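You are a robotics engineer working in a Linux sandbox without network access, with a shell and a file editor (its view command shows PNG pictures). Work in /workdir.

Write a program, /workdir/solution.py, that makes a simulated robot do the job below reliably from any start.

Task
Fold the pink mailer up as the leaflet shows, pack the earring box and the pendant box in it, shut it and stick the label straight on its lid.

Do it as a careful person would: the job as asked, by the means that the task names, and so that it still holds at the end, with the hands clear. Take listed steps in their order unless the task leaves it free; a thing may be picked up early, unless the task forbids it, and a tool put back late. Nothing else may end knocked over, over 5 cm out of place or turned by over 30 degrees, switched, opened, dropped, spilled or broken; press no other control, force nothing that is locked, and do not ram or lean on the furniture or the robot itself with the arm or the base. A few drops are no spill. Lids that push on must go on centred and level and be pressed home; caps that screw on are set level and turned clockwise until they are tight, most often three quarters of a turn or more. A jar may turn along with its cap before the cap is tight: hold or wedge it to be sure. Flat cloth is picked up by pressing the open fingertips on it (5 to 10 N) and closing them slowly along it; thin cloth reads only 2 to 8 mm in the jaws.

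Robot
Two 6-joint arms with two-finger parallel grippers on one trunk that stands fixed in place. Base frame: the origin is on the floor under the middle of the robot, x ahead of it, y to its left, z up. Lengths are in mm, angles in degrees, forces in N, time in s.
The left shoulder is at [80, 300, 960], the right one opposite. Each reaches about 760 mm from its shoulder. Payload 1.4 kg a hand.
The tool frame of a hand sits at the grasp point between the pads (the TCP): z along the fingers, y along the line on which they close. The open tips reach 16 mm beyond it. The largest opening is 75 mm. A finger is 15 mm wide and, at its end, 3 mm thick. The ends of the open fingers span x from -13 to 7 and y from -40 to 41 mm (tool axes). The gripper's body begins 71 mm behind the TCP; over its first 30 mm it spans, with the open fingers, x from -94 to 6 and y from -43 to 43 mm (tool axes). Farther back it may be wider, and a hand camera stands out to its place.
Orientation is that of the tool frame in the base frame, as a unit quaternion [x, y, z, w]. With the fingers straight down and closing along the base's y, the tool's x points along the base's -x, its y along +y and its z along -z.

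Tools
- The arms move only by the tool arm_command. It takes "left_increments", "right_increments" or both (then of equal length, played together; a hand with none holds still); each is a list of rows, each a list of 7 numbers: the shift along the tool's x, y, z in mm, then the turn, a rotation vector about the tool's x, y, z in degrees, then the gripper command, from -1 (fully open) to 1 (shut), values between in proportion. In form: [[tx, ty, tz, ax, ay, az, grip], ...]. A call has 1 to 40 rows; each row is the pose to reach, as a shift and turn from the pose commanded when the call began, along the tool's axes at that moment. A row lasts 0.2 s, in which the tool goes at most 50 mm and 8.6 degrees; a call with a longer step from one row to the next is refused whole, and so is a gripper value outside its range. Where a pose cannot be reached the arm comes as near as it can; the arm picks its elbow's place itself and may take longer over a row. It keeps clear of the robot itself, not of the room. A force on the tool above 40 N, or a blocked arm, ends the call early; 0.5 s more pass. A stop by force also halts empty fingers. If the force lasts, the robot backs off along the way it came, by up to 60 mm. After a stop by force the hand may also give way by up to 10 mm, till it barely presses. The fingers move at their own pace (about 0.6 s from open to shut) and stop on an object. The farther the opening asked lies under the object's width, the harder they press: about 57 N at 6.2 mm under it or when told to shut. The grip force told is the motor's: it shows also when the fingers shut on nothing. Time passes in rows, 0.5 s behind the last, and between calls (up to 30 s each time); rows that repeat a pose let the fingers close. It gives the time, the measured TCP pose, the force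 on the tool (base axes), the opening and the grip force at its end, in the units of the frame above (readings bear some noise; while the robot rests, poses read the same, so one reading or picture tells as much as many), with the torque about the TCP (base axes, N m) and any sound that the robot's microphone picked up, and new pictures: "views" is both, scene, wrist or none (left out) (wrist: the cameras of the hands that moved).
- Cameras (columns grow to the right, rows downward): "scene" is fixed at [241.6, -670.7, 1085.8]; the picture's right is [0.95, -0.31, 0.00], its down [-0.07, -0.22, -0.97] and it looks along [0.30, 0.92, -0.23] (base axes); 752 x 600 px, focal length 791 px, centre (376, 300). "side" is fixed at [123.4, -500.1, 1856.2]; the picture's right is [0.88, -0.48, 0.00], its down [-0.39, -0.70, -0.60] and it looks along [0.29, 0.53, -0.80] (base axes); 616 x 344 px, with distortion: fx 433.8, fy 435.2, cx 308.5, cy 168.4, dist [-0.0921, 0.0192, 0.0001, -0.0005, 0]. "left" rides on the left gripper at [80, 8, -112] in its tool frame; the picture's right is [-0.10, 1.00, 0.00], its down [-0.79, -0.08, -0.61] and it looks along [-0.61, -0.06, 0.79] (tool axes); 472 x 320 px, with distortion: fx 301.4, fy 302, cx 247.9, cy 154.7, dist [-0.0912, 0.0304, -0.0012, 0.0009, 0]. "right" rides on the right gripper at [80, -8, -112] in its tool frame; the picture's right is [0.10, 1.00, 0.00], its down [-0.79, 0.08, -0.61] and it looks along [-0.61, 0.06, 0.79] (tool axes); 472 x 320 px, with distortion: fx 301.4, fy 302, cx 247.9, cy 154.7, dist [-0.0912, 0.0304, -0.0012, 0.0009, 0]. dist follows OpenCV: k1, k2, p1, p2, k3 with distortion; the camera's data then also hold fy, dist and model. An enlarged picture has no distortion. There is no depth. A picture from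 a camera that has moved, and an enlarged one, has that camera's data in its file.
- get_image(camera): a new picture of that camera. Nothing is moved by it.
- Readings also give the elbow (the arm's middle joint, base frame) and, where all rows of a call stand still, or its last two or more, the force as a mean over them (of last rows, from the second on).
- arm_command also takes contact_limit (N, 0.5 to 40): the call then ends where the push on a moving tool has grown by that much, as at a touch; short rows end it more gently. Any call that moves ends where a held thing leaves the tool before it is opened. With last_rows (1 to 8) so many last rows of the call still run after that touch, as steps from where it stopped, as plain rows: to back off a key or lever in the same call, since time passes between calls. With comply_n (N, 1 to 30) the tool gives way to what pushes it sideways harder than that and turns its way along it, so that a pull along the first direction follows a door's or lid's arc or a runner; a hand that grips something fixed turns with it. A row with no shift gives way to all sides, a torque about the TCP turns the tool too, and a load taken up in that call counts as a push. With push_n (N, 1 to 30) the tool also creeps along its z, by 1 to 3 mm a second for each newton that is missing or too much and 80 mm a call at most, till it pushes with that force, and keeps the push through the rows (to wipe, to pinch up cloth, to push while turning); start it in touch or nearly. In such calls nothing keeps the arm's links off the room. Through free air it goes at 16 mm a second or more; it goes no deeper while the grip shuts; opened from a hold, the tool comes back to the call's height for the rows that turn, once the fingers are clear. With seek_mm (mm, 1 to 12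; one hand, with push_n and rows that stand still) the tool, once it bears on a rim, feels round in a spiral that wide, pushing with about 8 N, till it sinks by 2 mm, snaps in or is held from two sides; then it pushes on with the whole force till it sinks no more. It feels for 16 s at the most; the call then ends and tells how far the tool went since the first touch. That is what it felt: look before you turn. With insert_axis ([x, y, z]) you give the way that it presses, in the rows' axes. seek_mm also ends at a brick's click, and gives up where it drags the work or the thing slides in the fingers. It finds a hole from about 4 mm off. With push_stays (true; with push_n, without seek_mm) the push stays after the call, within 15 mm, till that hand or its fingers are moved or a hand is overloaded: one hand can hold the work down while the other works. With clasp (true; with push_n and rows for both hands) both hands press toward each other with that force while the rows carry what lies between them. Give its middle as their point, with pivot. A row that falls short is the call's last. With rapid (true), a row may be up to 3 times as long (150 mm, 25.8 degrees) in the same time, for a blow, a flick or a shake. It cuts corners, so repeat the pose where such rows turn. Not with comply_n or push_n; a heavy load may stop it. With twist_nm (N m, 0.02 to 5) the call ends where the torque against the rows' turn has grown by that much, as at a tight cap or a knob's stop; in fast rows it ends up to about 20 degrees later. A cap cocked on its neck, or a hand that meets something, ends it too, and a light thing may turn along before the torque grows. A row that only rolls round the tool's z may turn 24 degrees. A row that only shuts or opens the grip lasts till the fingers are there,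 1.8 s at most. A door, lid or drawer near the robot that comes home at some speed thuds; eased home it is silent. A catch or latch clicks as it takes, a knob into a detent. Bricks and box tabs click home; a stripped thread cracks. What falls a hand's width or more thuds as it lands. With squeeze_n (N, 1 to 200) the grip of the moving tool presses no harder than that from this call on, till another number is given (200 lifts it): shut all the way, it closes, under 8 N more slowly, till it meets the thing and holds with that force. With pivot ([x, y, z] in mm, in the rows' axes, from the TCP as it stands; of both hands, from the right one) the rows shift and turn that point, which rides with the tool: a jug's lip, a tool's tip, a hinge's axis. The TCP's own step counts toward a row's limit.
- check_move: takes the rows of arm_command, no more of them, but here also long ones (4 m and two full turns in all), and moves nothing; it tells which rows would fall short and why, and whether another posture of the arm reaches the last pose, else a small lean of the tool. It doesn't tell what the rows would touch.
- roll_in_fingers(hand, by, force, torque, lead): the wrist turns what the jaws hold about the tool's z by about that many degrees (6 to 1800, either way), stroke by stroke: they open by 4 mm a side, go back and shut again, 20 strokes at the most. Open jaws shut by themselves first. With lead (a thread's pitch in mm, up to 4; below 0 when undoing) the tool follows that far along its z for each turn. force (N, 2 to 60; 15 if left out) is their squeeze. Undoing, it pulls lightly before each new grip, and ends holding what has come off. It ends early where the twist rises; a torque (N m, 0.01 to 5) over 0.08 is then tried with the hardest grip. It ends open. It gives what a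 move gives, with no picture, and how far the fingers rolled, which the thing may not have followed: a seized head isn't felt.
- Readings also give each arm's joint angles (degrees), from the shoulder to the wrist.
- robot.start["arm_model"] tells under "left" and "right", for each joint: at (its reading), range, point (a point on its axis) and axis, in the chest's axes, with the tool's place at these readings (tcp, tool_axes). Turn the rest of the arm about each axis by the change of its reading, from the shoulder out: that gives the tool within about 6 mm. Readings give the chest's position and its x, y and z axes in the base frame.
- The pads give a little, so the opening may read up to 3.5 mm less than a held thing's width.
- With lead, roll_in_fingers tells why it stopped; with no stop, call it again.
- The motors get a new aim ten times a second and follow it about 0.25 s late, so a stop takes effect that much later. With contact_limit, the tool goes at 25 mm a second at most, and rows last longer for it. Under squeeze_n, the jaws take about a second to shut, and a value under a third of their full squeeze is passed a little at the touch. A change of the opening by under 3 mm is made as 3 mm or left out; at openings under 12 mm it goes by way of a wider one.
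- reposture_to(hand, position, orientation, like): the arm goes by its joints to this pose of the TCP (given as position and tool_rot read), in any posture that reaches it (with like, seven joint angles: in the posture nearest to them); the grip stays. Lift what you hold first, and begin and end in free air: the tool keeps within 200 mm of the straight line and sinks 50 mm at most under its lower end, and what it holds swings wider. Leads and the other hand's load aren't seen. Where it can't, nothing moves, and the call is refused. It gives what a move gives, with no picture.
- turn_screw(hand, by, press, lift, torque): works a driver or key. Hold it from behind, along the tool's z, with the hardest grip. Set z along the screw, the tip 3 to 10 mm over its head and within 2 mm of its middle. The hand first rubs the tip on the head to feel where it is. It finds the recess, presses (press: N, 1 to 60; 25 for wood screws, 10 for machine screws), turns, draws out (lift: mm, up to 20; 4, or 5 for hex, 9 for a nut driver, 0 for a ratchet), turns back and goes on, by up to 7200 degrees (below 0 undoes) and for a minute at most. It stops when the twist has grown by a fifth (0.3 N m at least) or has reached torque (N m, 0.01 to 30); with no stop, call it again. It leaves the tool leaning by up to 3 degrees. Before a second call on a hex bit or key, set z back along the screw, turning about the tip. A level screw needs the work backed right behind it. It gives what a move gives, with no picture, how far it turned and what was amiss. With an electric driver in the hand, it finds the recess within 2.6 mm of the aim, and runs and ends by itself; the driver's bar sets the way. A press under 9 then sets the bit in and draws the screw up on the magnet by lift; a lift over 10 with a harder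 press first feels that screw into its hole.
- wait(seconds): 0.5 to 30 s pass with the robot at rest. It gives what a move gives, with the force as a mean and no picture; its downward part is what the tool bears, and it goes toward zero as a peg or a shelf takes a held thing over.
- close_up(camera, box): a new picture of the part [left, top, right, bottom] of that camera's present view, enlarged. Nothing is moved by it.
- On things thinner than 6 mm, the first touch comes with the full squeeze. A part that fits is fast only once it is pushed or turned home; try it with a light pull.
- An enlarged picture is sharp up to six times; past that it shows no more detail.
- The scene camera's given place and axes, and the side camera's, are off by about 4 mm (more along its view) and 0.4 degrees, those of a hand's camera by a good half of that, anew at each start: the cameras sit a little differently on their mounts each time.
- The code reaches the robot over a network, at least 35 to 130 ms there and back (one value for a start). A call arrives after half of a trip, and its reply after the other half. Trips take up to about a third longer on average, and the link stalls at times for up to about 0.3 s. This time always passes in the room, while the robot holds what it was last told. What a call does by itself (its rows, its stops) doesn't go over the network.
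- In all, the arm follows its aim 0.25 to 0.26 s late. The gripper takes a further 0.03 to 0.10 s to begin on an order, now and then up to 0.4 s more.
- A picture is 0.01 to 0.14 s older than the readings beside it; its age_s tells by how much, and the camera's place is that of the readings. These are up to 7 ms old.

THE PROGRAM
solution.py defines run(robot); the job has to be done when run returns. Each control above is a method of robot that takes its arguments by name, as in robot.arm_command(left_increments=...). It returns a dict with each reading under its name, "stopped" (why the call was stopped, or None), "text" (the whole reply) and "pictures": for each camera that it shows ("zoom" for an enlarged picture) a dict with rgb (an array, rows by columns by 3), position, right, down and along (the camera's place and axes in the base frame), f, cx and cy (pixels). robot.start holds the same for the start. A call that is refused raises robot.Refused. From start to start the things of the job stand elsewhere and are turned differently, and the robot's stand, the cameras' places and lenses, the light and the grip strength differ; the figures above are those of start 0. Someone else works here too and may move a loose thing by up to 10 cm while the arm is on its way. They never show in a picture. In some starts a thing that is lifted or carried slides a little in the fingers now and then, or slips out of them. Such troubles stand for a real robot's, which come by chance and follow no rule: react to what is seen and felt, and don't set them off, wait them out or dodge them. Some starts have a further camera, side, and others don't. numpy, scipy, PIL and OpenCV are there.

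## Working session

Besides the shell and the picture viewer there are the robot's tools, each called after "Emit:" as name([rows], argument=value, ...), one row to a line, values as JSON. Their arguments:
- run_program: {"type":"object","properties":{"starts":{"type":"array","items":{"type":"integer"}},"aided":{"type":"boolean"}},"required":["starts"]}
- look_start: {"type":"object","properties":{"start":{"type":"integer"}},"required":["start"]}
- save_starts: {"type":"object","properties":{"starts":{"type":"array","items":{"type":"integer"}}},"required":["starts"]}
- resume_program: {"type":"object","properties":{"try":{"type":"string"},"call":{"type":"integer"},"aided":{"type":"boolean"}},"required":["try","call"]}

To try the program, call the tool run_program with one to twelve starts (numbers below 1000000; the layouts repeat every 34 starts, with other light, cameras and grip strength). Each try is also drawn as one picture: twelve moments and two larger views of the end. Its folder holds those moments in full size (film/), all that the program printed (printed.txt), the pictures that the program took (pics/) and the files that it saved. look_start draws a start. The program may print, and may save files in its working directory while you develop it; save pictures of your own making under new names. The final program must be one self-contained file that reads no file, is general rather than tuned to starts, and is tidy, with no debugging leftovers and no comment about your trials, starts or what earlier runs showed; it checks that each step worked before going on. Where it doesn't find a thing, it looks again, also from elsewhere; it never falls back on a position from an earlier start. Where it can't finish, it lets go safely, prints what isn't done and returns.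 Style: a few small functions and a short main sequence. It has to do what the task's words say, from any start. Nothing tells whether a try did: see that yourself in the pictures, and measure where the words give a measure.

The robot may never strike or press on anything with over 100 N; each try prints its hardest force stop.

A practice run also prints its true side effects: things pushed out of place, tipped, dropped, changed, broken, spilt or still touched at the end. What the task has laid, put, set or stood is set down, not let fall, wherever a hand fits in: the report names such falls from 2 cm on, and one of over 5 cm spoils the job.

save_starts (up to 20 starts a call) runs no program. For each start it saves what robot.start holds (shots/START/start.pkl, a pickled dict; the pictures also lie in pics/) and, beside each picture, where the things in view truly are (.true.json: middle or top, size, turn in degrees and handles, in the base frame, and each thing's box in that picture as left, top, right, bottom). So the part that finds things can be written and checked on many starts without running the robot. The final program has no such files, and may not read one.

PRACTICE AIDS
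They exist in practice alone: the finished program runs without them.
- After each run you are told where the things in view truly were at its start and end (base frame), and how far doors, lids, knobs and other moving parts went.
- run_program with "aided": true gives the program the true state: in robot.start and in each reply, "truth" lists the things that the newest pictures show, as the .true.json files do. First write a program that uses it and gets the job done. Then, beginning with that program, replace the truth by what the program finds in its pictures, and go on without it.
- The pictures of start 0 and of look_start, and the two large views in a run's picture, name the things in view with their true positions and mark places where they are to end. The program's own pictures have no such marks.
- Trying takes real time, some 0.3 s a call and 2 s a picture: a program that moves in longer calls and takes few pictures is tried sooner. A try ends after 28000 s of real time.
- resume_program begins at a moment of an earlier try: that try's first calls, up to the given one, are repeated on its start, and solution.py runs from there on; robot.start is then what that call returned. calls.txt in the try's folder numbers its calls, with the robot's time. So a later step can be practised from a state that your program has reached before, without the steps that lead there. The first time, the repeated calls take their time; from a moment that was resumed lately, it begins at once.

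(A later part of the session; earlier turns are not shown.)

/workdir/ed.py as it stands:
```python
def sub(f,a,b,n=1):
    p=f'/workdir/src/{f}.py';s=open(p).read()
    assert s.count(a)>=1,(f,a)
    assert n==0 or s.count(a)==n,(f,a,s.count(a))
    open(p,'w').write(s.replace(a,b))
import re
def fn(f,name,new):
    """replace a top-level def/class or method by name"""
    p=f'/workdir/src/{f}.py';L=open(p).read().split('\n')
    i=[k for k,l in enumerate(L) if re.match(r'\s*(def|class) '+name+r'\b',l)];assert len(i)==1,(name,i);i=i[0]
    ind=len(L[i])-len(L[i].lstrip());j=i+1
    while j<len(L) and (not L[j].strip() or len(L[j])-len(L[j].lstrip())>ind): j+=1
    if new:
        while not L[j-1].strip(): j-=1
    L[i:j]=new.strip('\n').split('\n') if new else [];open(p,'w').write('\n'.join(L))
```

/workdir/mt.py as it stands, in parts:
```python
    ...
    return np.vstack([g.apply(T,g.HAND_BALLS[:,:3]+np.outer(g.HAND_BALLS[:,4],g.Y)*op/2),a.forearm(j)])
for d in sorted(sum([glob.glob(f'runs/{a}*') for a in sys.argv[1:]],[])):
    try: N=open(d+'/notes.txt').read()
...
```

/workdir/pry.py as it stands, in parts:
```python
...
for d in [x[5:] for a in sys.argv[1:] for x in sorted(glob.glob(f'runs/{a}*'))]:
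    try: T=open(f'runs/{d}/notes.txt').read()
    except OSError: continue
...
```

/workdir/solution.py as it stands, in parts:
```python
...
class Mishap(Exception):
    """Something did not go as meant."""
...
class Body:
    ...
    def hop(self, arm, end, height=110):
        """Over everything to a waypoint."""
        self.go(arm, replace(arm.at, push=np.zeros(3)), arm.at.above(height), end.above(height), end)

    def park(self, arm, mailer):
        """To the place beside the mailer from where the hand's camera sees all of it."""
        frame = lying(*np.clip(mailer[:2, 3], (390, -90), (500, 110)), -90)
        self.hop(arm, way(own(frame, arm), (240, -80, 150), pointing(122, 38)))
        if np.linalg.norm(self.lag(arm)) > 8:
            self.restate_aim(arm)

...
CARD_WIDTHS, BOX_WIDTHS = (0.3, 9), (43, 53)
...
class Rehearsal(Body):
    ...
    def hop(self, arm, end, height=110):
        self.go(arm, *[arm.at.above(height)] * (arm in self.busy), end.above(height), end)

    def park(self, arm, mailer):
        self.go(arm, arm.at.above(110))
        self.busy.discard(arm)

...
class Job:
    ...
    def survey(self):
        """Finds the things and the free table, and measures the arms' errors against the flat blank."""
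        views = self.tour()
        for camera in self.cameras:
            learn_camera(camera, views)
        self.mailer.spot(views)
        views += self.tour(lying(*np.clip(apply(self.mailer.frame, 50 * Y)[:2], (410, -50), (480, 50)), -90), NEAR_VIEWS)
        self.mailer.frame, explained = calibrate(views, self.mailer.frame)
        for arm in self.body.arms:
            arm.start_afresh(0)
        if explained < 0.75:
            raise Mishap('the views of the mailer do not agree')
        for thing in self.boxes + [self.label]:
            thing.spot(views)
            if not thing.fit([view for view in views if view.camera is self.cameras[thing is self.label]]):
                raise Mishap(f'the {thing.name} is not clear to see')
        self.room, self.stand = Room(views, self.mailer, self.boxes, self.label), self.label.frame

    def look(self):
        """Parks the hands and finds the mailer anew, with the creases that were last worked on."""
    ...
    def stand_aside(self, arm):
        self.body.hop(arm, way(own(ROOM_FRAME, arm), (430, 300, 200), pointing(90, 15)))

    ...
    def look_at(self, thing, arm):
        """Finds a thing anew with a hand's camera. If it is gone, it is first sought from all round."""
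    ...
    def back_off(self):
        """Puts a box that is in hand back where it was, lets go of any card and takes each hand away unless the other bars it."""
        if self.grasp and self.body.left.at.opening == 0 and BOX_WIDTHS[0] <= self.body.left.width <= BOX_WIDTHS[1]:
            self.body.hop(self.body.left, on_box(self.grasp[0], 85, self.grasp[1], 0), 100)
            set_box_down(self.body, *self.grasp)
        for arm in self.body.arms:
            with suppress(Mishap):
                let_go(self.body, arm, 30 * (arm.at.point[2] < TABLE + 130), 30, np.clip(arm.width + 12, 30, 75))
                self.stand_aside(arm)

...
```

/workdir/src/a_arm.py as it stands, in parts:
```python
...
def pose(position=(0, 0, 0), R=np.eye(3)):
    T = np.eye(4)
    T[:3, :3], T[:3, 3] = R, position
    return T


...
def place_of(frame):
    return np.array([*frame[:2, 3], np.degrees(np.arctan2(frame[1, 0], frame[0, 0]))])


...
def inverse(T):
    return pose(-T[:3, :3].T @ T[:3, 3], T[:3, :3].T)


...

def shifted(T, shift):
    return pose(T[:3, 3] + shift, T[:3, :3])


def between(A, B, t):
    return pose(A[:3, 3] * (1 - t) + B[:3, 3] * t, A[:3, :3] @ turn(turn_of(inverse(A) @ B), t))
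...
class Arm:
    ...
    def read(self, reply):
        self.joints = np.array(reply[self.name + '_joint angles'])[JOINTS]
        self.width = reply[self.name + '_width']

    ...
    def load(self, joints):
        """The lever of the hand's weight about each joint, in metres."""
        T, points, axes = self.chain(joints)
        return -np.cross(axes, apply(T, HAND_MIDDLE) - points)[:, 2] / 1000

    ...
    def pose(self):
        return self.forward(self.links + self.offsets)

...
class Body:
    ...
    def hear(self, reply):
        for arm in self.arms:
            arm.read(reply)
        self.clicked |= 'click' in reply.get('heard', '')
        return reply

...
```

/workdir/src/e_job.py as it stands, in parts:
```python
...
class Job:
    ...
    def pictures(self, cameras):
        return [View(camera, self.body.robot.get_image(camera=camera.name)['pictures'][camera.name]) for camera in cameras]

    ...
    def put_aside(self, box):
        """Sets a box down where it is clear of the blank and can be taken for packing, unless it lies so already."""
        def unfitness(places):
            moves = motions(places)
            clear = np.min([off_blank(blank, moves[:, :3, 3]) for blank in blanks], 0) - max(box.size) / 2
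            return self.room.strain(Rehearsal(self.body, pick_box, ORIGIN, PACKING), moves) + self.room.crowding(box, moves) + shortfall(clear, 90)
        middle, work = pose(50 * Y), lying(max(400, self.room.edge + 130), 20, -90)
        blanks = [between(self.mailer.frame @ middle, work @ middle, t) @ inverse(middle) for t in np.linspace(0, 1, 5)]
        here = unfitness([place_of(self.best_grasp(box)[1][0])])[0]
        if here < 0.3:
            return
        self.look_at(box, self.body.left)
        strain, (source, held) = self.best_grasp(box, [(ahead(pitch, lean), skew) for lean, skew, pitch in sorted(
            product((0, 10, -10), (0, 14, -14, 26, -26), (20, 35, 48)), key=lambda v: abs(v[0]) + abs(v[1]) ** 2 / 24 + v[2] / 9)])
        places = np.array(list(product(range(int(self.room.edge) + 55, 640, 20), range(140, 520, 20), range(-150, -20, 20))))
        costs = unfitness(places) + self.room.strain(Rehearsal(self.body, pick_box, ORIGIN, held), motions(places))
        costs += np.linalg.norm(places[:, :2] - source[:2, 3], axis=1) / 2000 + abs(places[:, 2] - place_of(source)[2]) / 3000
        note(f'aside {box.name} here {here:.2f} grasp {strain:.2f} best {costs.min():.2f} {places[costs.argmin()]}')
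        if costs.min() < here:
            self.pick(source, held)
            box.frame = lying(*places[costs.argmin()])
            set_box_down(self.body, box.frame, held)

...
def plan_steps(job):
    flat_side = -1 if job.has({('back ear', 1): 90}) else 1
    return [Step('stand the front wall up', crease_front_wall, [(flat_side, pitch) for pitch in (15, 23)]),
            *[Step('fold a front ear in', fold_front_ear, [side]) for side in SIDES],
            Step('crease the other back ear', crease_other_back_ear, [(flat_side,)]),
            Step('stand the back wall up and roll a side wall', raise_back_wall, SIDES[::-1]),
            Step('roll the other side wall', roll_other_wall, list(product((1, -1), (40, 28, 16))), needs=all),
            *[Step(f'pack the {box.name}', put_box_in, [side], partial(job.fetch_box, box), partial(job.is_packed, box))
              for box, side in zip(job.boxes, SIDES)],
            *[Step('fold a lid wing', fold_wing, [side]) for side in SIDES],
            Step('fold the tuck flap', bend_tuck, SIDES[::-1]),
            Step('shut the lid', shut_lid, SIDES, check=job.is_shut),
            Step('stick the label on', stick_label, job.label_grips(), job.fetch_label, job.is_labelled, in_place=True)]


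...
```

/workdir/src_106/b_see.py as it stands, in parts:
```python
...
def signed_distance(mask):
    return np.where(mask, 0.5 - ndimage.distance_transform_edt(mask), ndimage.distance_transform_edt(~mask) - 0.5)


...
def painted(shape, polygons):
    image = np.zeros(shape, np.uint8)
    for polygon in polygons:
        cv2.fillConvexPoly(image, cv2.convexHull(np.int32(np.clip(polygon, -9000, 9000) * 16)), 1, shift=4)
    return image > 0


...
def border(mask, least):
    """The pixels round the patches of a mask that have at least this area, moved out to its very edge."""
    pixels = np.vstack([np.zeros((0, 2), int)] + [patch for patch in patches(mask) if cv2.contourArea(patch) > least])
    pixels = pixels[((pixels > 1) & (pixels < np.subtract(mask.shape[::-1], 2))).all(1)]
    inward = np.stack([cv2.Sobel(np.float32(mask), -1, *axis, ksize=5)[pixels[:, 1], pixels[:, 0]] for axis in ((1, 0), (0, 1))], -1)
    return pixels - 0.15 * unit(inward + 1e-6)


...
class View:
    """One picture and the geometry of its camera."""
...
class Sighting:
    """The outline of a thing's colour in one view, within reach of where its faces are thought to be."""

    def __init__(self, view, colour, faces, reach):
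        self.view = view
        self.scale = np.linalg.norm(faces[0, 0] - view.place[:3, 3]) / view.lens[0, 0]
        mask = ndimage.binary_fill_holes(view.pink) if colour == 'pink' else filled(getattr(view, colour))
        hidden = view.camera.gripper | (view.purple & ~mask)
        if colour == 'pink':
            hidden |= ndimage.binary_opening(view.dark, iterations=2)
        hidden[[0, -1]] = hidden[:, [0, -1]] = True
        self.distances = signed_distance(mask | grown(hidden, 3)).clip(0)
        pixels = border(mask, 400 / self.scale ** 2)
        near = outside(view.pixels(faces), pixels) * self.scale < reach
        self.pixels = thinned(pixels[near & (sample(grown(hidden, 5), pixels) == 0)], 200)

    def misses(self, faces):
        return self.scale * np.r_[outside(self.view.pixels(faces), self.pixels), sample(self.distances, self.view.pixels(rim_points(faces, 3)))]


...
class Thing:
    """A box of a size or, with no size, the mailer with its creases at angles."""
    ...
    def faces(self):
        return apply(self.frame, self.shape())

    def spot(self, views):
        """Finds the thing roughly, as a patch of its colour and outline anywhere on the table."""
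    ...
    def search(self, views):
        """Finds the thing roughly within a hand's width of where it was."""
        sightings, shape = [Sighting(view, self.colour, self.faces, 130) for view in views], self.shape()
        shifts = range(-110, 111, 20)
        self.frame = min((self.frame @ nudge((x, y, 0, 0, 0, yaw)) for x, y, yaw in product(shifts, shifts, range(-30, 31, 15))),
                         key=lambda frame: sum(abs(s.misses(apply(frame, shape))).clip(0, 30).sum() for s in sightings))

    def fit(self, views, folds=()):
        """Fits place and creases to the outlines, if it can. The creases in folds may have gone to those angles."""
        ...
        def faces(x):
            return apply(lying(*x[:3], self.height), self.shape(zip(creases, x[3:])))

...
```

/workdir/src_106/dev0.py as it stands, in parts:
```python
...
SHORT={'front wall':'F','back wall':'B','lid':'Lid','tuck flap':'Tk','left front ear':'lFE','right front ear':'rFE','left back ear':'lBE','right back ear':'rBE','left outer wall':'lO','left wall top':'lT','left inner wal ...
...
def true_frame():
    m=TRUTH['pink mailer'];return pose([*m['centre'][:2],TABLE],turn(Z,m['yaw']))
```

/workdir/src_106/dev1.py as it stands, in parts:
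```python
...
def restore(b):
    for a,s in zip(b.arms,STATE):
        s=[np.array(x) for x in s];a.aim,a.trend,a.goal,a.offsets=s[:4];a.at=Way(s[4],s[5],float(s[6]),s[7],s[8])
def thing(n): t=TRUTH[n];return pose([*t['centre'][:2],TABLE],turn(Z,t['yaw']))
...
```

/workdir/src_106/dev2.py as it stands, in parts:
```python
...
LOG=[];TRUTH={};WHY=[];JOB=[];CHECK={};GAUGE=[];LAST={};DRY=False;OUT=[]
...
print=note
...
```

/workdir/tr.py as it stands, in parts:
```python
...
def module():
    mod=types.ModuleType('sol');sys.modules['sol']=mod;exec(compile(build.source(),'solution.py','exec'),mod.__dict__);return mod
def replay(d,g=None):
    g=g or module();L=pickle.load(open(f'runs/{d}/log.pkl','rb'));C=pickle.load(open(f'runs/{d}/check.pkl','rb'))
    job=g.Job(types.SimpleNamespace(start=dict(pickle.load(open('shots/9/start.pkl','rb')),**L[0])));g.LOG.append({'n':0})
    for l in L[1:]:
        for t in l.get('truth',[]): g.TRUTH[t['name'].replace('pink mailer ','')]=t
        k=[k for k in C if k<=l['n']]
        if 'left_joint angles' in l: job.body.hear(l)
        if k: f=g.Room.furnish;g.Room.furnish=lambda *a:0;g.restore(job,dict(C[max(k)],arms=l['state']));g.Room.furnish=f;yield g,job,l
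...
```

View /workdir/v/a.png

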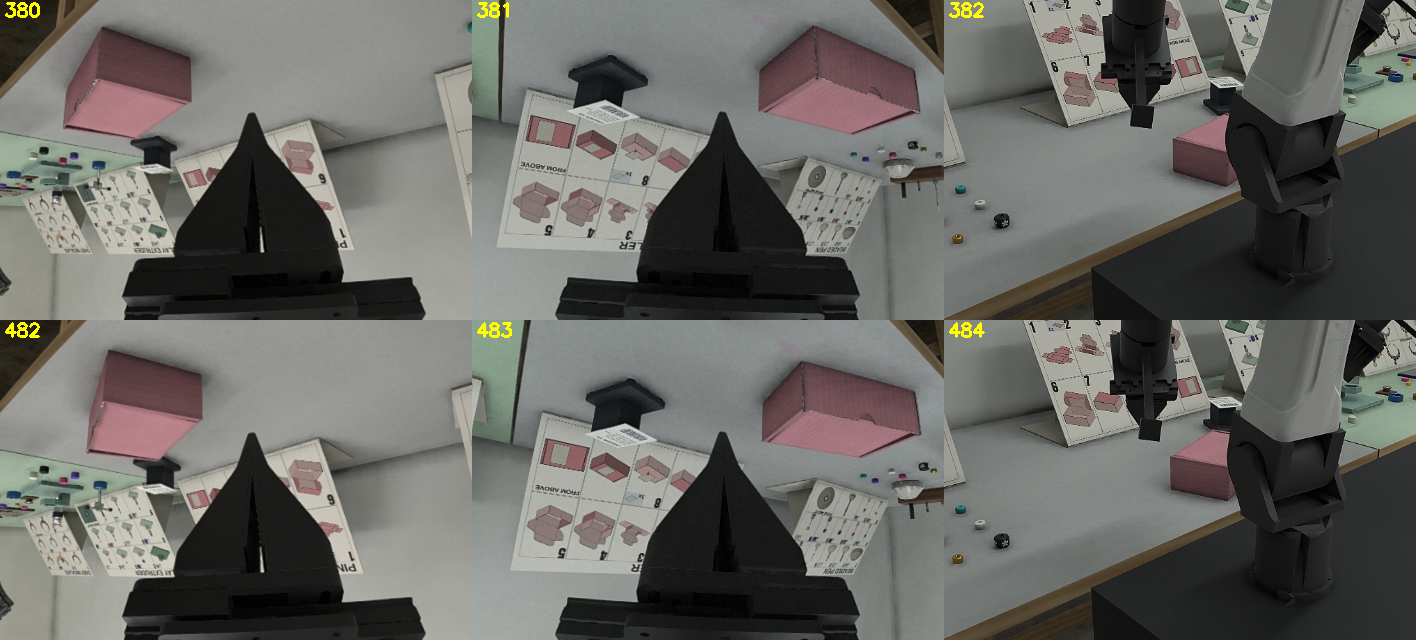

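```bash
cd /workdir && cat tr.py; cat build.py; cat final.py; ls *.py
```

```text
"""python tr.py RUN from to : fingertips in the true mailer frame per call"""
import sys,pickle,types,glob,numpy as np,build
def module():
    mod=types.ModuleType('sol');sys.modules['sol']=mod;exec(compile(build.source(),'solution.py','exec'),mod.__dict__);return mod
def replay(d,g=None):
    g=g or module();L=pickle.load(open(f'runs/{d}/log.pkl','rb'));C=pickle.load(open(f'runs/{d}/check.pkl','rb'))
    job=g.Job(types.SimpleNamespace(start=dict(pickle.load(open('shots/9/start.pkl','rb')),**L[0])));g.LOG.append({'n':0})
    for l in L[1:]:
        for t in l.get('truth',[]): g.TRUTH[t['name'].replace('pink mailer ','')]=t
        k=[k for k in C if k<=l['n']]
        if 'left_joint angles' in l: job.body.hear(l)
        if k: f=g.Room.furnish;g.Room.furnish=lambda *a:0;g.restore(job,dict(C[max(k)],arms=l['state']));g.Room.furnish=f;yield g,job,l
if __name__=='__main__':
    for g,job,l in replay(sys.argv[1]):
        b=g.brief()
        if int(sys.argv[2])<=l['n']<=int(sys.argv[3]):
            F=g.inverse(g.true_frame(*sys.argv[4:]))
            print(l['n'],l['call'][:3],*[f"{a.name[0]}{g.apply(F,a.fingertip).round(1)} want{g.apply(F,a.at.point).round(0)} w{a.width} g{l[a.name+'_grip_force']} f{(F[:3,:3]@l[a.name+'_wrist_force']).round(0)}" for a in job.body.arms if a.name+'_increments' in l['kw']],b,l.get('stopped') or '')
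import sys,pickle,glob,zlib,base64
def source(at=None,stop=99,extra=''):
    st='';call=0
    if at:
        d,call=at.split(':');call=int(call);d=glob.glob(f'runs/{d}*')[0] if '_' not in d else 'runs/'+d
        C=pickle.load(open(d+'/check.pkl','rb'));s=C[max(k for k in C if k<=call)];s['stale']=call not in C;s['arms']=[l for l in pickle.load(open(d+'/log.pkl','rb')) if l['n']==call][0]['state']
        st=base64.b64encode(zlib.compress(pickle.dumps(s))).decode()
    return ''.join(open(f'src/{f}.py').read() for f in('a_arm','b_see','c_fold','d_plan','e_job','dev2'))+f'STATE={st!r};CALL0={call};STOP={stop}\n'+extra
if __name__=='__main__':
    a=dict(x.split('=',1) for x in sys.argv[1:]);s=source(a.get('at'),int(a.get('stop',99)),a.get('x','')+'\n'+(open(a['f']).read() if 'f' in a else ''));compile(s,'s','exec');open('solution.py','w').write(s)
import re
HEAD='"""Folds the pink mailer, packs the earring box and the pendant box in it, shuts it and sticks the label on its lid."""\n'
TITLES=dict(b_see='Seeing',c_fold='Handling',d_plan='Planning',e_job='The job')
s=HEAD
for f in('a_arm','b_see','c_fold','d_plan','e_job'):
    t=''.join(l for l in open(f'src/{f}.py') if not re.match(r'\s*((body\.)?note\(|compare\(|WHY\.|unreachable\(|note = wait)',l)).strip('\n')+'\n'
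    s+=(f'\n\n# ---- {TITLES[f]} ----\n\n' if f in TITLES else '')+t
assert not re.search(r'\b(note\(|WHY|truth|TRUTH|compare)',s)
compile(s,'s','exec');open('solution.py','w').write(s);print(len(s.split('\n')),'lines')
bs.py
build.py
cal0.py
cal1.py
cal2.py
col.py
dry.py
dry2.py
e10.py
e11.py
e12.py
e13.py
e14.py
e15.py
e16.py
e17.py
e8.py
e9.py
ed.py
err.py
final.py
fw.py
g1.py
geo.py
geo0.py
hand.py
lay.py
lg.py
lid.py
mc.py
mem.py
mont.py
mt.py
mv.py
mw.py
ns.py
opt1.py
opt2.py
opt3.py
ov.py
pl.py
pry.py
pv.py
rect.py
roll.py
rooms.py
shape.py
sl.py
solution.py
state.py
summ.py
t1.py
t2.py
t3.py
t4.py
t5.py
tips.py
tr.py
trk.py
tucksim.py
un.py
w1.py
w2.py
w3.py
w4.py
w5.py
w6.py
w7.py
w8.py
w9.py
x1.py
x2.py
x3.py
y1.py
```

```bash
cd /workdir && cat > lk.py <<'EOF'
"""python lk.py RUN... : refit the look that ends each step"""
import sys,glob,pickle,numpy as np,tr,re
g=tr.module()
for d in [x[5:] for a in sys.argv[1:] for x in sorted(glob.glob(f'runs/{a}*'))]:
    C=pickle.load(open(f'runs/{d}/check.pkl','rb'));K=sorted(C);o=[];V={};g.TRUTH.clear()
    N=open(f'runs/{d}/notes.txt').read();E={}
    for name,folds in(('fold the tuck flap',{'tuck':50,'lid':0}),('shut the lid',{'lid':93,'tuck':85}),('stand the back wall up and roll a side wall',None),('stand the front wall up',{'front': 92, ('front ear', 1): -40, ('front ear', -1): -40})):
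        m=re.search(r'(?ms)^(\d+) '+name+r' [\d.]+ \[(-?\d).*?^(\d+) fit pink',N)
        if m: E[int(m[3])]=(int(m[1]),folds or {'back':88,('wall',int(m[2])):90})
    for g,job,l in tr.replay(d,g):
        if l['n'] in[v[0] for v in E.values()]: F=g.true_frame();A=dict(job.mailer.angles)
        if l['call']=='get_image' and any(0<=e-l['n']<3 for e in E):
            c=[c for c in job.cameras if c.name==l['kw']['camera']][0];V[c.name]=g.View(c,l['pictures'][c.name])
        if l['n'] in E:
            m=g.Thing('pink mailer','pink',frame=F,angles=dict(A));ok=m.fit(list(V.values()),E[l['n']][1])
            e=g.place_of(g.inverse(g.true_frame())@m.frame)
            o.append(f"{l['n']}:{' '.join(g.OUT[-1].split()[3:5])} e{np.hypot(*e[:2]):.1f} "+' '.join(f"{s}~{m.seen.get(c,0):.0f}/{g.TRUTH[n]['now']:.0f}" for n,(s,c) in g.SHORT.items() if n in g.TRUTH and s[1:] not in('T','I') and 'E' not in s and abs(m.seen.get(c,0)-g.TRUTH[n]['now'])>7))
    print(d,' | '.join(o),flush=True)
EOF
(python lk.py 110 > lk_old.txt 2>&1) ; cat lk_old.txt
```

```text
110_start118 124:600 30 e0.5  | 231:600 136 e1.3  | 351:600 9 e1.2  | 374:600 46 e0.1 
110_start126 144:600 0 e1.3  | 248:600 93 e1.0  | 362:600 22 e1.1  | 398:593 75 e1.3 
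110_start68 139:600 6 e1.5  | 222:600 61 e1.4  | 328:600 2 e0.4  | 351:600 21 e1.3 
110_start70 123:600 3 e0.4  | 219:600 12 e1.6  | 329:600 7 e0.9  | 352:580 32 e0.7 
110_start72 110:600 1 e0.3  | 202:600 67 e1.1  | 321:600 9 e0.7  | 344:597 0 e0.9 
110_start74 124:600 2 e1.1  | 220:600 12 e0.7 
110_start75 140:600 7 e2.5  | 219:600 46 e1.5  | 333:600 3 e0.6  | 368:600 35 e0.7 
110_start77 102:600 2 e0.3  | 181:600 13 e0.9  | 287:600 3 e1.1  | 310:600 21 e0.9 
110_start80 132:600 0 e0.8  | 223:600 72 e2.1  | 333:600 4 e0.3  | 356:600 6 e0.9 
110_start81 116:600 0 e0.6  | 208:600 121 e0.6  | 318:600 22 e0.9  | 341:600 79 e1.1 
110_start83 102:600 3 e0.7  | 200:600 94 e2.6  | 325:576 4 e2.1  | 348:523 0 e1.5 
110_start90 149:600 5 e1.4  | 241:600 52 e0.5  | 347:600 31 e0.7  | 382:600 160 e1.1 Lid~-24/91 Tk~71/88
```

```bash
cd /workdir && grep -n "look_round" src/e_job.py && python - <<'EOF'
from ed import *
sub('b_see','''    """The outline of a thing's colour in one view, within reach of where its faces are thought to be."""''',
'''    """The outline of a thing's colour in one view: of the patches near its first face, and within reach of where its faces are thought to be."""''')
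sub('b_see','''        pixels = border(mask, 400 / self.scale ** 2)
''','''        seed = mask & (signed_distance(painted(view.shape, view.pixels(faces[:1]))) * self.scale < reach)
        pixels = border(ndimage.binary_propagation(seed, mask=mask), 400 / self.scale ** 2)
''')
EOF
python lk.py 110
```

```text
69:    def look_round(self):
77:        if not (self.mailer.follow(self.pictures(self.cameras), self.folds) or self.mailer.follow(self.look_round(), self.folds)):
101:                thing.spot(self.look_round())
110_start118 124:600 30 e0.5  | 231:600 55 e1.2  | 351:600 9 e1.2  | 374:600 1 e0.1 
110_start126 144:600 0 e1.3  | 248:600 0 e1.1  | 362:579 4 e1.1  | 398:593 2 e1.5 
110_start68 139:600 6 e1.5  | 222:600 1 e1.4  | 328:600 2 e0.4  | 351:600 0 e1.3 
110_start70 123:600 3 e0.4  | 219:600 1 e1.6  | 329:600 7 e0.9  | 352:580 0 e0.8 
110_start72 110:600 1 e0.3  | 202:600 0 e1.1  | 321:600 9 e0.7  | 344:597 0 e0.9 
110_start74 124:600 2 e1.1  | 220:600 5 e0.7 
110_start75 140:600 7 e2.5  | 219:600 0 e1.6  | 333:593 3 e0.6  | 368:600 0 e0.7 
110_start77 102:600 2 e0.3  | 181:600 2 e0.9  | 287:600 3 e1.1  | 310:600 2 e1.0 
110_start80 132:600 0 e0.8  | 223:600 0 e2.1  | 333:600 4 e0.3  | 356:600 6 e0.9 
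110_start81 116:600 0 e0.6  | 208:600 7 e0.6  | 318:600 2 e0.9  | 341:589 0 e1.2 
110_start83 102:600 1 e0.7  | 200:600 61 e2.6  | 325:576 4 e2.1  | 348:523 0 e1.5 
110_start90 149:600 5 e1.4  | 241:600 33 e0.5  | 347:600 26 e0.7  | 382:591 0 e1.0 
```

```bash
cd /workdir && awk '$1<=100' runs/110_start90/notes.txt | cut -c1-160; grep -h "^47 fit\|^94 fit" runs/1[01]*/notes.txt | awk '{k=$3; m=$4-100-3*$5; print k, m, $4, $5}' | sort -k2 -n | head -14
```

```text
0 go  
13 spot pink mailer 0.80  
47 calibrated 0.96  
47 spot pendant box 0.46  
47 fit pend 530 313  
47 survey: the pendant box is not clear to see  
60 spot pink mailer 0.95  
94 calibrated 0.95  
94 spot pendant box 0.46  
94 fit pend 729 0  
94 spot earring box 0.46  
94 fit earr 1199 163  
94 spot label 0.70  
94 fit labe 676 29  
96 fit pend 155 0  M463,30,-114
96 aside pendant box here 24.74 grasp 0.00 best 0.16 [620 300 -70]  
98 gripped [2.8 0.6 5.3] 
99 box 50.5  
100 box 50.5  
pend -509 530 313
earr 14 774 220
earr 51 400 83
earr 67 446 93
earr 131 762 177
labe 141 643 134
earr 199 704 135
earr 230 1029 233
labe 271 893 174
earr 313 413 0
labe 329 474 15
earr 393 790 99
labe 412 710 66
earr 426 775 83
```

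```bash
cd /workdir && cat > sv.py <<'EOF'
"""python sv.py RUN... : spot and fit of boxes and label in the first survey"""
import sys,glob,pickle,numpy as np,tr,types
g=tr.module()
def survey(d):
    L=pickle.load(open(f'runs/{d}/log.pkl','rb'));C=pickle.load(open(f'runs/{d}/check.pkl','rb'));g.TRUTH.clear()
    job=g.Job(types.SimpleNamespace(start=L[0]));g.LOG.append({'n':0});k=min(C);S=[l for l in L if l['n']==k+1][0]['state']
    g.restore(job,dict(C[k],arms=S));V=[]
    for l in L[1:48]:
        for t in l.get('truth',[]): g.TRUTH[t['name'].replace('pink mailer ','')]=t
        if 'left_joint angles' in l: job.body.hear(l)
        for a,x in zip(job.body.arms,l['state']): a.aim=np.array(x[0])
        if l['call']=='get_image':
            c=[c for c in job.cameras if c.name==l['kw']['camera']][0];V.append(g.View(c,l['pictures'][c.name]))
    return job,V
if __name__=='__main__':
  for d in [x[5:] for a in sys.argv[1:] for x in sorted(glob.glob(f'runs/{a}*'))]:
    job,V=survey(d);o=[]
    for t in job.boxes+[job.label]:
        t.spot(V);T=g.inverse(g.true_frame(t.name));e0=g.place_of(T@t.frame);s=g.OUT[-1].split()[3 if 'box' in t.name else 2]
        ok=t.fit([v for v in V if v.camera is job.cameras[t is job.label]]);e=g.place_of(T@t.frame)
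        o.append(f"{t.name[:4]} {s} e{np.hypot(*e0[:2]):.0f}/{(e0[2]+45)%90-45:.0f} {' '.join(g.OUT[-1].split()[3:5])}{'' if ok else ' NO'} e{np.hypot(*e[:2]):.1f}/{(e[2]+45)%90-45:.0f}")
    print(d,' | '.join(o),flush=True)
EOF
(python sv.py 110 106 > s1.txt 2>&1 &  python sv.py 108 101 > s2.txt 2>&1; wait); cat s1.txt s2.txt
```

```text
110_start118 pend box e3/-7 1343 0 e1.9/-1 | earr box e7/7 704 135 e1.6/0 | labe label e2/2 2061 401 e0.9/-0
110_start126 pend box e8/3 1608 22 e1.7/0 | earr box e6/6 1052 67 e1.4/1 | labe label e2/2 1521 191 e2.0/0
110_start68 pend box e4/0 1096 0 e1.2/0 | earr box e4/12 1631 38 e1.1/-0 | labe label e4/1 1299 106 e2.8/1
110_start70 pend box e4/0 1095 6 e5.5/-1 | earr box e4/-8 1782 148 e2.3/-1 | labe label e4/-4 1289 51 e2.7/-0
110_start72 pend box e2/2 1121 4 e1.3/-0 | earr box e8/-1 1601 38 e2.9/2 | labe label e7/-2 971 114 e3.3/-0
110_start74 pend box e2/-2 1267 0 e2.5/0 | earr box e1/-5 1236 8 e1.9/1 | labe label e2/-1 1404 161 e4.3/0
110_start75 pend box e4/-2 730 0 e4.6/1 | earr box e4/-3 1494 22 e3.3/0 | labe label e2/-2 1385 35 e0.5/0
110_start77 pend box e3/2 1082 0 e4.1/1 | earr box e4/-8 1392 38 e2.9/0 | labe label e2/-3 1252 144 e2.1/-0
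110_start80 pend box e2/-4 963 0 e3.2/0 | earr box e7/-3 1113 7 e2.6/-1 | labe label e3/-5 1170 22 e1.2/-0
110_start81 pend box e3/-9 943 0 e1.6/0 | earr box e4/0 782 7 e1.9/-1 | labe label e4/1 2019 125 e1.4/-0
110_start83 pend box e2/-2 1371 45 e3.1/-0 | earr box e5/-6 400 82 e3.8/-1 | labe label e5/1 1769 176 e3.7/-0
110_start90 pend box e2/2 874 0 e2.9/-1 | earr box e4/-2 991 14 e2.0/0 | labe label e4/-0 770 143 e1.2/-1
106_start48 pend box e4/-4 1935 0 e3.0/-1 | earr box e4/2 1770 165 e2.4/0 | labe label e3/2 811 2 e1.2/0
106_start52 pend box e3/0 853 2 e3.7/-1 | earr box e6/-9 1247 160 e2.0/-1 | labe label e2/0 1615 127 e1.9/0
106_start53 pend box e4/1 1084 2 e2.6/0 | earr box e2/-3 1313 57 e2.4/0 | labe label e3/2 643 134 e1.6/1
106_start54 pend box e7/3 983 0 e1.8/1 | earr box e8/-2 1512 43 e2.9/1 | labe label e6/2 818 28 e3.6/1
106_start55 pend box e5/-0 1586 57 e3.0/1 | earr box e9/-10 887 8 e3.6/0 | labe label e0/-0 1586 86 e1.8/1
106_start57 pend box e4/-0 1267 0 e3.8/0 | earr box e1/-3 1423 41 e2.2/-0 | labe label e2/-3 1249 93 e2.7/-0
106_start59 pend box e4/1 1336 0 e2.8/1 | earr box e3/-2 1349 32 e1.5/0 | labe label e2/-3 1421 87 e1.9/0
106_start60 pend box e0/1 992 2 e2.0/-0 | earr box e6/-1 1371 3 e1.5/-0 | labe label e1/-3 1598 214 e2.1/0
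106_start61 pend box e2/-3 1050 2 e3.8/0 | earr box e5/-3 780 17 e2.4/-0 | labe label e6/1 1137 86 e3.5/-1
106_start63 pend box e2/0 938 2 e4.2/-1 | earr box e3/1 1025 6 e4.3/-1 | labe label e2/-1 474 14 e2.5/-1
106_start64 pend box e2/4 1745 2 e2.1/-0 | earr box e3/-2 857 26 e2.1/-0 | labe label e3/1 1636 256 e3.4/0
106_start66 pend box e1/2 1587 0 e0.4/0 | earr box e5/4 1371 109 e0.9/-0 | labe label e2/-3 1122 181 e1.3/1
108_start65 pend box e4/3 936 31 e2.6/-1 | earr box e6/-10 413 0 e1.4/1 | labe label e4/1 983 17 e2.0/1
108_start67 pend box e2/-4 1373 75 e1.4/-0 | earr box e6/2 1174 6 e1.3/0 | labe label e3/-3 1129 54 e2.0/-0
108_start69 pend box e5/1 1029 7 e0.7/-0 | earr box e7/1 743 55 e2.6/0 | labe label e6/-1 708 64 e1.8/0
108_start71 pend box e4/1 893 2 e1.6/1 | earr box e8/-13 1205 63 e2.9/1 | labe label e3/2 1324 201 e1.5/0
108_start73 pend box e3/-1 816 0 e1.4/-0 | earr box e3/-1 1017 153 e4.5/0 | labe label e1/1 1462 143 e2.5/1
108_start76 pend box e3/-3 709 0 e4.5/1 | earr box e3/8 775 83 e3.0/-1 | labe label e3/-2 2184 295 e2.1/-1
108_start78 pend box e1/-1 1093 0 e2.0/0 | earr box e6/9 1544 91 e2.1/1 | labe label e1/3 1657 26 e0.6/-0
108_start79 pend box e5/3 1247 0 e4.3/-0 | earr box e5/-11 1538 87 e2.0/-0 | labe label e1/1 1620 158 e2.2/-1
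108_start84 pend box e5/-1 1375 0 e1.7/-0 | earr box e5/7 774 220 e1.4/0 | labe label e3/2 2024 359 e1.0/-0
108_start89 pend box e4/-0 1534 2 e2.0/0 | earr box e8/-10 850 13 e3.3/1 | labe label e2/-0 1584 60 e1.9/1
108_start92 pend box e5/3 1720 4 e2.1/0 | earr box e6/6 1060 49 e1.8/1 | labe label e3/2 1562 210 e2.1/0
108_start96 pend box e3/3 1061 0 e1.9/1 | earr box e8/1 812 33 e2.2/-0 | labe label e2/2 1417 204 e1.7/0
101_start34 pend box e9/0 967 0 e1.7/0 | earr box e4/12 1650 89 e1.3/-0 | labe label e4/1 1300 115 e2.4/1
101_start36 pend box e2/0 1077 0 e5.5/-1 | earr box e2/-8 1756 162 e2.6/-1 | labe label e3/-4 1259 54 e2.9/-0
101_start38 pend box e3/2 1129 4 e1.4/-0 | earr box e6/-1 1623 78 e2.8/2 | labe label e4/-2 915 10 e3.1/-0
101_start40 pend box e4/-2 1215 0 e2.7/0 | earr box e2/-5 1199 0 e2.0/1 | labe label e6/-1 1555 254 e4.6/0
101_start41 pend box e5/-2 738 0 e4.0/-0 | earr box e0/-3 1492 0 e3.5/-0 | labe label e0/-2 1362 6 e0.9/0
101_start43 pend box e4/1 1004 0 e4.1/1 | earr box e2/-9 1370 30 e2.7/0 | labe label e2/2 1301 115 e2.3/-0
101_start45 pend box e0/3 1236 6 e4.0/-0 | earr box e5/-11 1532 92 e2.0/-0 | labe label e2/1 1428 49 e2.4/-1
101_start46 pend box e2/-4 1011 0 e2.7/0 | earr box e2/-3 1190 58 e1.5/-1 | labe label e0/-5 1224 29 e1.1/-0
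101_start47 pend box e4/3 948 25 e2.4/0 | earr box e6/-0 783 18 e2.1/0 | labe label e1/1 2017 140 e1.4/-0
101_start49 pend box e2/-1 1374 49 e1.7/1 | earr box e3/-5 446 92 e2.9/0 | labe label e4/2 1822 81 e4.8/1
101_start50 pend box e4/-7 1348 0 e1.8/-1 | earr box e2/1 762 177 e1.4/0 | labe label e3/2 2016 287 e1.2/-0
101_start51 pend box e2/0 997 2 e1.9/1 | earr box e5/-1 1832 174 e2.1/1 | labe label e5/2 830 37 e3.1/1
```

```bash
cd /workdir && python - <<'EOF'
from ed import *
sub('e_job','''            thing.spot(views)
            if not thing.fit([view for view in views if view.camera is self.cameras[thing is self.label]]):
                raise Mishap(f'the {thing.name} is not clear to see')
''','''            thing.spot(views)
            camera = self.cameras[thing is self.label]
            if not thing.fit([view for view in views if view.camera is camera]):
                self.park()
                self.look_at(thing, camera.arm)
''')
sub('e_job','''<= BOX_WIDTHS[1]:
            self.body.hop(''','''<= BOX_WIDTHS[1]:
            with suppress(Mishap):
                self.stand_aside(self.body.right)
            self.body.hop(''')
EOF
python final.py && cp -r src src_111 && python - <<'EOF'
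import ast,re,collections
s=open('/workdir/solution.py').read();t=ast.parse(s)
names=collections.Counter(re.findall(r'[A-Za-z_]\w*',s))
for n in ast.walk(t):
    if isinstance(n,(ast.FunctionDef,ast.ClassDef)) and names[n.name]<2: print('unused def',n.name)
    if isinstance(n,ast.Name) and isinstance(n.ctx,ast.Store) and names[n.id]<2: print('unused name',n.id,n.lineno)
    if isinstance(n,ast.Attribute) and isinstance(n.ctx,ast.Store) and names[n.attr]<2: print('unused attr',n.attr,n.lineno)
    if isinstance(n,ast.alias) and names[n.asname or n.name]<2: print('unused import',n.name)
    if isinstance(n,ast.FunctionDef):
        used={m.id for m in ast.walk(n) if isinstance(m,ast.Name) and isinstance(m.ctx,ast.Load)}
        for a in n.args.args:
            if a.arg not in used and a.arg not in('self','_'): print('unused arg',n.name,a.arg)
        for m in ast.walk(n):
            if isinstance(m,ast.Name) and isinstance(m.ctx,ast.Store) and m.id not in used and m.id!='_': print('unused local',n.name,m.id)
print(max(map(len,s.split('\n'))), sum(len(l)>140 for l in s.split('\n')))
EOF
```

```text
1497 lines
unused def shifted
unused arg park mailer
unused arg lag arm
unused local put_aside strain
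168 14
```

```bash
cd /workdir && grep -n "shifted(" *.py src/*.py | cut -c1-80 | head -5; python - <<'EOF'
from ed import *
sub('a_arm','''def shifted(T, shift):
    return pose(T[:3, 3] + shift, T[:3, :3])


''','')
sub('e_job','strain, (source, held) = self.best_grasp','_, (source, held) = self.best_grasp')
sub('e_job',' grasp {strain:.2f} best',' best')
EOF
python final.py && python -c "import solution" && rm -rf src_111 && cp -r src src_111
```

```text
e15.py:3:    F=shifted(pose((578,-217,TABLE),turn(Z,-81)),62*Z)
e17.py:6:    for F,P in((room,WIDE),(shifted(room,(np.clip(c[0],410,480),np.clip
opt1.py:21:        qq,m=A.solve(way(shifted(F,(dx,dy,0)),pt,R).tool);Sp=shape.sp
opt2.py:14:        q,m=A.solve(shifted(w.tool,(*d,0)));S=shape.spheres(A,q,0);ok
solution.py:80:def shifted(T, shift):
1493 lines
```

Emit:
run_program(starts=[200,201,202,203,204,205,206,207,208,209,210,211], aided=false)

```text
start 200: the program ran to its end; ended at 1022 s after 393 calls; force stops 0; side effects: none; picture: runs/111_start200/film.png
truly, at the start (base frame, mm): pink mailer middle [523.0, -67.0, 741.0], turned 62.0 degrees; earring box middle [315.0, 206.0, 749.0], turned 134.0 degrees; pink mailer inside top [519.0, -65.0, 742.0], turned 62.0 degrees; pendant box middle [408.0, 213.0, 749.0], turned -4.0 degrees; label middle [315.0, -288.0, 802.0], turned -97.0 degrees; pink mailer tuck flap middle [317.0, 45.0, 741.0], turned to -0.0 degrees (shut 90.0, open 0.0); pink mailer lid middle [383.0, 9.0, 741.0], turned to -0.0 degrees (shut 90.0, open 0.0); pink mailer right lid wing middle [427.0, 92.0, 741.0], turned to 0.0 degrees (shut 90.0, open 0.0); pink mailer left lid wing middle [338.0, -73.0, 741.0], turned to 0.0 degrees (shut 90.0, open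 0.0); pink mailer left back ear middle [406.0, -118.0, 741.0], turned to 0.0 degrees (shut 90.0, open 0.0); label stand middle [317.0, -289.0, 771.0], turned -97.0 degrees; pink mailer back wall middle [452.0, -29.0, 741.0], turned to -0.0 degrees (shut 90.0, open 0.0); pink mailer right back ear middle [502.0, 59.0, 741.0], turned to 0.0 degrees (shut 90.0, open 0.0); pink mailer left inner wall middle [441.0, -218.0, 741.0], turned to -0.0 degrees (shut 90.0, open 0.0); pink mailer left wall top middle [456.0, -191.0, 741.0], turned to -0.0 degrees (shut 90.0, open 0.0); pink mailer left outer wall middle [471.0, -163.0, 741.0], turned to -0.0 degrees (shut 90.0, open 0.0)
truly, at the end (base frame, mm): pink mailer middle [388.0, 14.0, 741.0], turned -96.0 degrees; earring box middle [394.0, 51.0, 751.0], turned 173.0 degrees; pink mailer inside top [392.0, 13.0, 742.0], turned -96.0 degrees; pendant box middle [383.0, -17.0, 751.0], turned 82.0 degrees; label middle [382.0, -6.0, 798.0], turned -95.0 degrees; label stand middle [317.0, -289.0, 771.0], turned -97.0 degrees; daisy clay bead middle [385.0, 320.0, 748.0], turned -90.0 degrees; pink mailer right wall top middle [380.0, -65.0, 799.0], turned to 88.3 degrees (shut 90.0, open 0.0); pink mailer left wall top middle [396.0, 92.0, 799.0], turned to 88.5 degrees (shut 90.0, open 0.0); brass spacer bead middle [385.0, 380.0, 744.0], turned -90.0 degrees; pink mailer right front ear middle [351.0, -62.0, 769.0], turned to 89.4 degrees (shut 90.0, open 0.0); pink mailer left front ear middle [367.0, 95.0, 769.0], turned to 89.4 degrees (shut 90.0, open 0.0); pink mailer right outer wall middle [380.0, -67.0, 770.0], turned to 89.5 degrees (shut 90.0, open 0.0); pink mailer right inner wall middle [381.0, -62.0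, 771.0], turned to 91.0 degrees (shut 90.0, open 0.0); pink mailer right lid wing middle [381.0, -58.0, 775.0], turned to 90.8 degrees (shut 90.0, open 0.0); white clay bead middle [455.0, 320.0, 745.0], turned -90.0 degrees
truly, parts that move: pink mailer tuck flap turns from 90 (shut) to 0 (open) degrees: -0 at the start, -0.3 to 126.4 on the way, 88.4 at the end; pink mailer lid turns from 90 (shut) to 0 (open) degrees: -0 at the start, -33.9 to 91.2 on the way, 91.2 at the end; pink mailer right lid wing turns from 90 (shut) to 0 (open) degrees: 0 at the start, 0 to 172.1 on the way, 90.8 at the end; pink mailer left lid wing turns from 90 (shut) to 0 (open) degrees: 0 at the start, 0 to 172.1 on the way, 89 at the end; pink mailer left back ear turns from 90 (shut) to 0 (open) degrees: 0 at the start, -0.8 to 172 on the way, 89.5 at the end; pink mailer back wall turns from 90 (shut) to 0 (open) degrees: -0 at the start, -1.1 to 92 on the way, 91.2 at the end; pink mailer right back ear turns from 90 (shut) to 0 (open) degrees: 0 at the start, 0 to 172 on the way, 89.5 at the end; pink mailer left inner wall turns from 90 (shut) to 0 (open) degrees: -0 at the start, -0 to 104.3 on the way, 90.8 at the end
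The mailer is folded, packed, shut and labelled.

start 201: the program ran to its end; ended at 1011 s after 389 calls; force stops 0; side effects: none; picture: runs/111_start201/film.png
truly, at the start (base frame, mm): pink mailer middle [380.0, 211.0, 741.0], turned -128.0 degrees; earring box middle [524.0, 407.0, 749.0], turned 10.0 degrees; pink mailer inside top [383.0, 208.0, 742.0], turned -128.0 degrees; pendant box middle [601.0, 287.0, 749.0], turned 117.0 degrees; label middle [553.0, -107.0, 802.0], turned -121.0 degrees; pink mailer right inner wall middle [275.0, 75.0, 741.0], turned to -0.0 degrees (shut 90.0, open 0.0); pink mailer left front ear middle [380.0, 338.0, 741.0], turned to -0.0 degrees (shut 90.0, open 0.0); pink mailer right wall top middle [293.0, 99.0, 741.0], turned to -0.0 degrees (shut 90.0, open 0.0); pink mailer front wall middle [317.0, 260.0, 741.0], turned to 0.0 degrees (shut 90.0, open 0.0); daisy clay bead middle [385.0, 470.0, 748.0], turned -90.0 degrees; pink mailer right outer wall middle [313.0, 124.0, 741.0], turned to -0.0 degrees (shut 90.0, open 0.0); pink mailer right back ear middle [380.0, 83.0, 741.0], turned to 0.0 degrees (shut 90.0, open 0.0); pink mailer left outer wall middle [448.0, 298.0, 741.0], turned to -0.0 degrees (shut 90.0, open 0.0); pink mailer left wall top middle [467.0, 322.0, 741.0], turned to -0.0 degrees (shut 90.0, open 0.0); pink mailer right front ear middle [257.0, 179.0, 741.0], turned to -0.0 degrees (shut 90.0, open 0.0); brass spacer bead middle [385.0, 530.0, 744.0], turned -90.0 degrees
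truly, at the end (base frame, mm): pink mailer middle [402.0, 4.0, 741.0], turned -83.0 degrees; earring box middle [394.0, 40.0, 751.0], turned -83.0 degrees; pink mailer inside top [406.0, 4.0, 742.0], turned -83.0 degrees; pendant box middle [404.0, -27.0, 751.0], turned 94.0 degrees; label middle [408.0, -24.0, 798.0], turned -83.0 degrees; black clay slug middle [385.0, -320.0, 747.0], turned -90.0 degrees; pink mailer left wall top middle [393.0, 82.0, 799.0], turned to 88.8 degrees (shut 90.0, open 0.0); pink mailer right wall top middle [412.0, -74.0, 799.0], turned to 89.6 degrees (shut 90.0, open 0.0); pink mailer right front ear middle [383.0, -78.0, 769.0], turned to 89.4 degrees (shut 90.0, open 0.0); pink mailer left front ear middle [364.0, 79.0, 769.0], turned to 89.4 degrees (shut 90.0, open 0.0); white clay slug middle [385.0, -385.0, 747.0], turned -90.0 degrees; purple clay slug middle [455.0, -325.0, 747.0], turned -90.0 degrees; pink mailer left outer wall middle [392.0, 84.0, 770.0], turned to 89.5 degrees (shut 90.0, open 0.0); pink mailer left inner wall middle [393.0, 79.0, 771.0], turned to 90.5 degrees (shut 90.0, open 0.0); pink mailer left lid wing middle [394.0, 76.0, 775.0], turned to 90.7 degrees (shut 90.0, open 0.0); pink mailer right outer wall middle [412.0, -76.0, 770.0], turned to 89.5 degrees (shut 90.0, open 0.0)
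truly, parts that move: pink mailer right inner wall turns from 90 (shut) to 0 (open) degrees: -0 at the start, -0 to 105.1 on the way, 89.7 at the end; pink mailer left front ear turns from 90 (shut) to 0 (open) degrees: -0 at the start, -76.6 to 172.1 on the way, 89.4 at the end; pink mailer right wall top turns from 90 (shut) to 0 (open) degrees: -0 at the start, -0 to 100.6 on the way, 89.6 at the end; pink mailer front wall turns from 90 (shut) to 0 (open) degrees: 0 at the start, 0 to 163.2 on the way, 89.4 at the end; pink mailer right outer wall turns from 90 (shut) to 0 (open) degrees: -0 at the start, -1.2 to 89.8 on the way, 89.5 at the end; pink mailer right back ear turns from 90 (shut) to 0 (open) degrees: 0 at the start, 0 to 172 on the way, 89.5 at the end; pink mailer left outer wall turns from 90 (shut) to 0 (open) degrees: -0 at the start, -0 to 90.2 on the way, 89.5 at the end; pink mailer left wall top turns from 90 (shut) to 0 (open) degrees: -0 at the start, -0.1 to 100.3 on the way, 88.8 at the end
The mailer is folded, packed, shut and labelled.

start 202: the program ran to its end; ended at 961 s after 378 calls; force stops 0; side effects: none; picture: runs/111_start202/film.png
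truly, at the start (base frame, mm): pink mailer middle [452.0, 23.0, 741.0], turned -75.0 degrees; earring box middle [407.0, 331.0, 749.0], turned 74.0 degrees; pink mailer inside top [456.0, 24.0, 742.0], turned -75.0 degrees; pendant box middle [513.0, 278.0, 749.0], turned 46.0 degrees; label middle [621.0, -153.0, 802.0], turned -105.0 degrees; pink mailer right front ear middle [402.0, -94.0, 741.0], turned to -0.0 degrees (shut 90.0, open 0.0); pink mailer front wall middle [375.0, 3.0, 741.0], turned to 0.0 degrees (shut 90.0, open 0.0); pink mailer left inner wall middle [408.0, 190.0, 741.0], turned to -0.0 degrees (shut 90.0, open 0.0); pink mailer left wall top middle [416.0, 160.0, 741.0], turned to -0.0 degrees (shut 90.0, open 0.0); pink mailer right outer wall middle [480.0, -83.0, 741.0], turned to -0.0 degrees (shut 90.0, open 0.0); pink mailer left front ear middle [351.0, 101.0, 741.0], turned to -0.0 degrees (shut 90.0, open 0.0); pink mailer right wall top middle [488.0, -113.0, 741.0], turned to -0.0 degrees (shut 90.0, open 0.0); pink mailer left outer wall middle [424.0, 130.0, 741.0], turned to -0.0 degrees (shut 90.0, open 0.0); pink mailer right inner wall middle [496.0, -143.0, 741.0], turned to -0.0 degrees (shut 90.0, open 0.0); daisy clay bead middle [435.0, 420.0, 748.0], turned -90.0 degrees; pink mailer left back ear middle [502.0, 141.0, 741.0], turned to 0.0 degrees (shut 90.0, open 0.0)
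truly, at the end (base frame, mm): pink mailer middle [404.0, -8.0, 741.0], turned -79.0 degrees; earring box middle [400.0, 30.0, 751.0], turned 102.0 degrees; pink mailer inside top [408.0, -8.0, 742.0], turned -79.0 degrees; pendant box middle [408.0, -38.0, 751.0], turned 99.0 degrees; label middle [408.0, -34.0, 798.0], turned -79.0 degrees; pink mailer left wall top middle [389.0, 69.0, 799.0], turned to 88.3 degrees (shut 90.0, open 0.0); pink mailer right wall top middle [419.0, -86.0, 799.0], turned to 89.4 degrees (shut 90.0, open 0.0); pink mailer right front ear middle [390.0, -91.0, 769.0], turned to 89.4 degrees (shut 90.0, open 0.0); pink mailer left front ear middle [361.0, 63.0, 769.0], turned to 89.4 degrees (shut 90.0, open 0.0); pink mailer left outer wall middle [389.0, 71.0, 770.0], turned to 89.5 degrees (shut 90.0, open 0.0); pink mailer left inner wall middle [390.0, 66.0, 771.0], turned to 91.0 degrees (shut 90.0, open 0.0); pink mailer left lid wing middle [391.0, 63.0, 775.0], turned to 90.7 degrees (shut 90.0, open 0.0); black clay slug middle [435.0, -370.0, 747.0], turned -90.0 degrees; pink mailer left back ear middle [417.0, 74.0, 768.0], turned to 89.5 degrees (shut 90.0, open 0.0); pink mailer right outer wall middle [419.0, -88.0, 770.0], turned to 89.5 degrees (shut 90.0, open 0.0); pink mailer right lid wing middle [418.0, -80.0, 775.0], turned to 89.0 degrees (shut 90.0, open 0.0)
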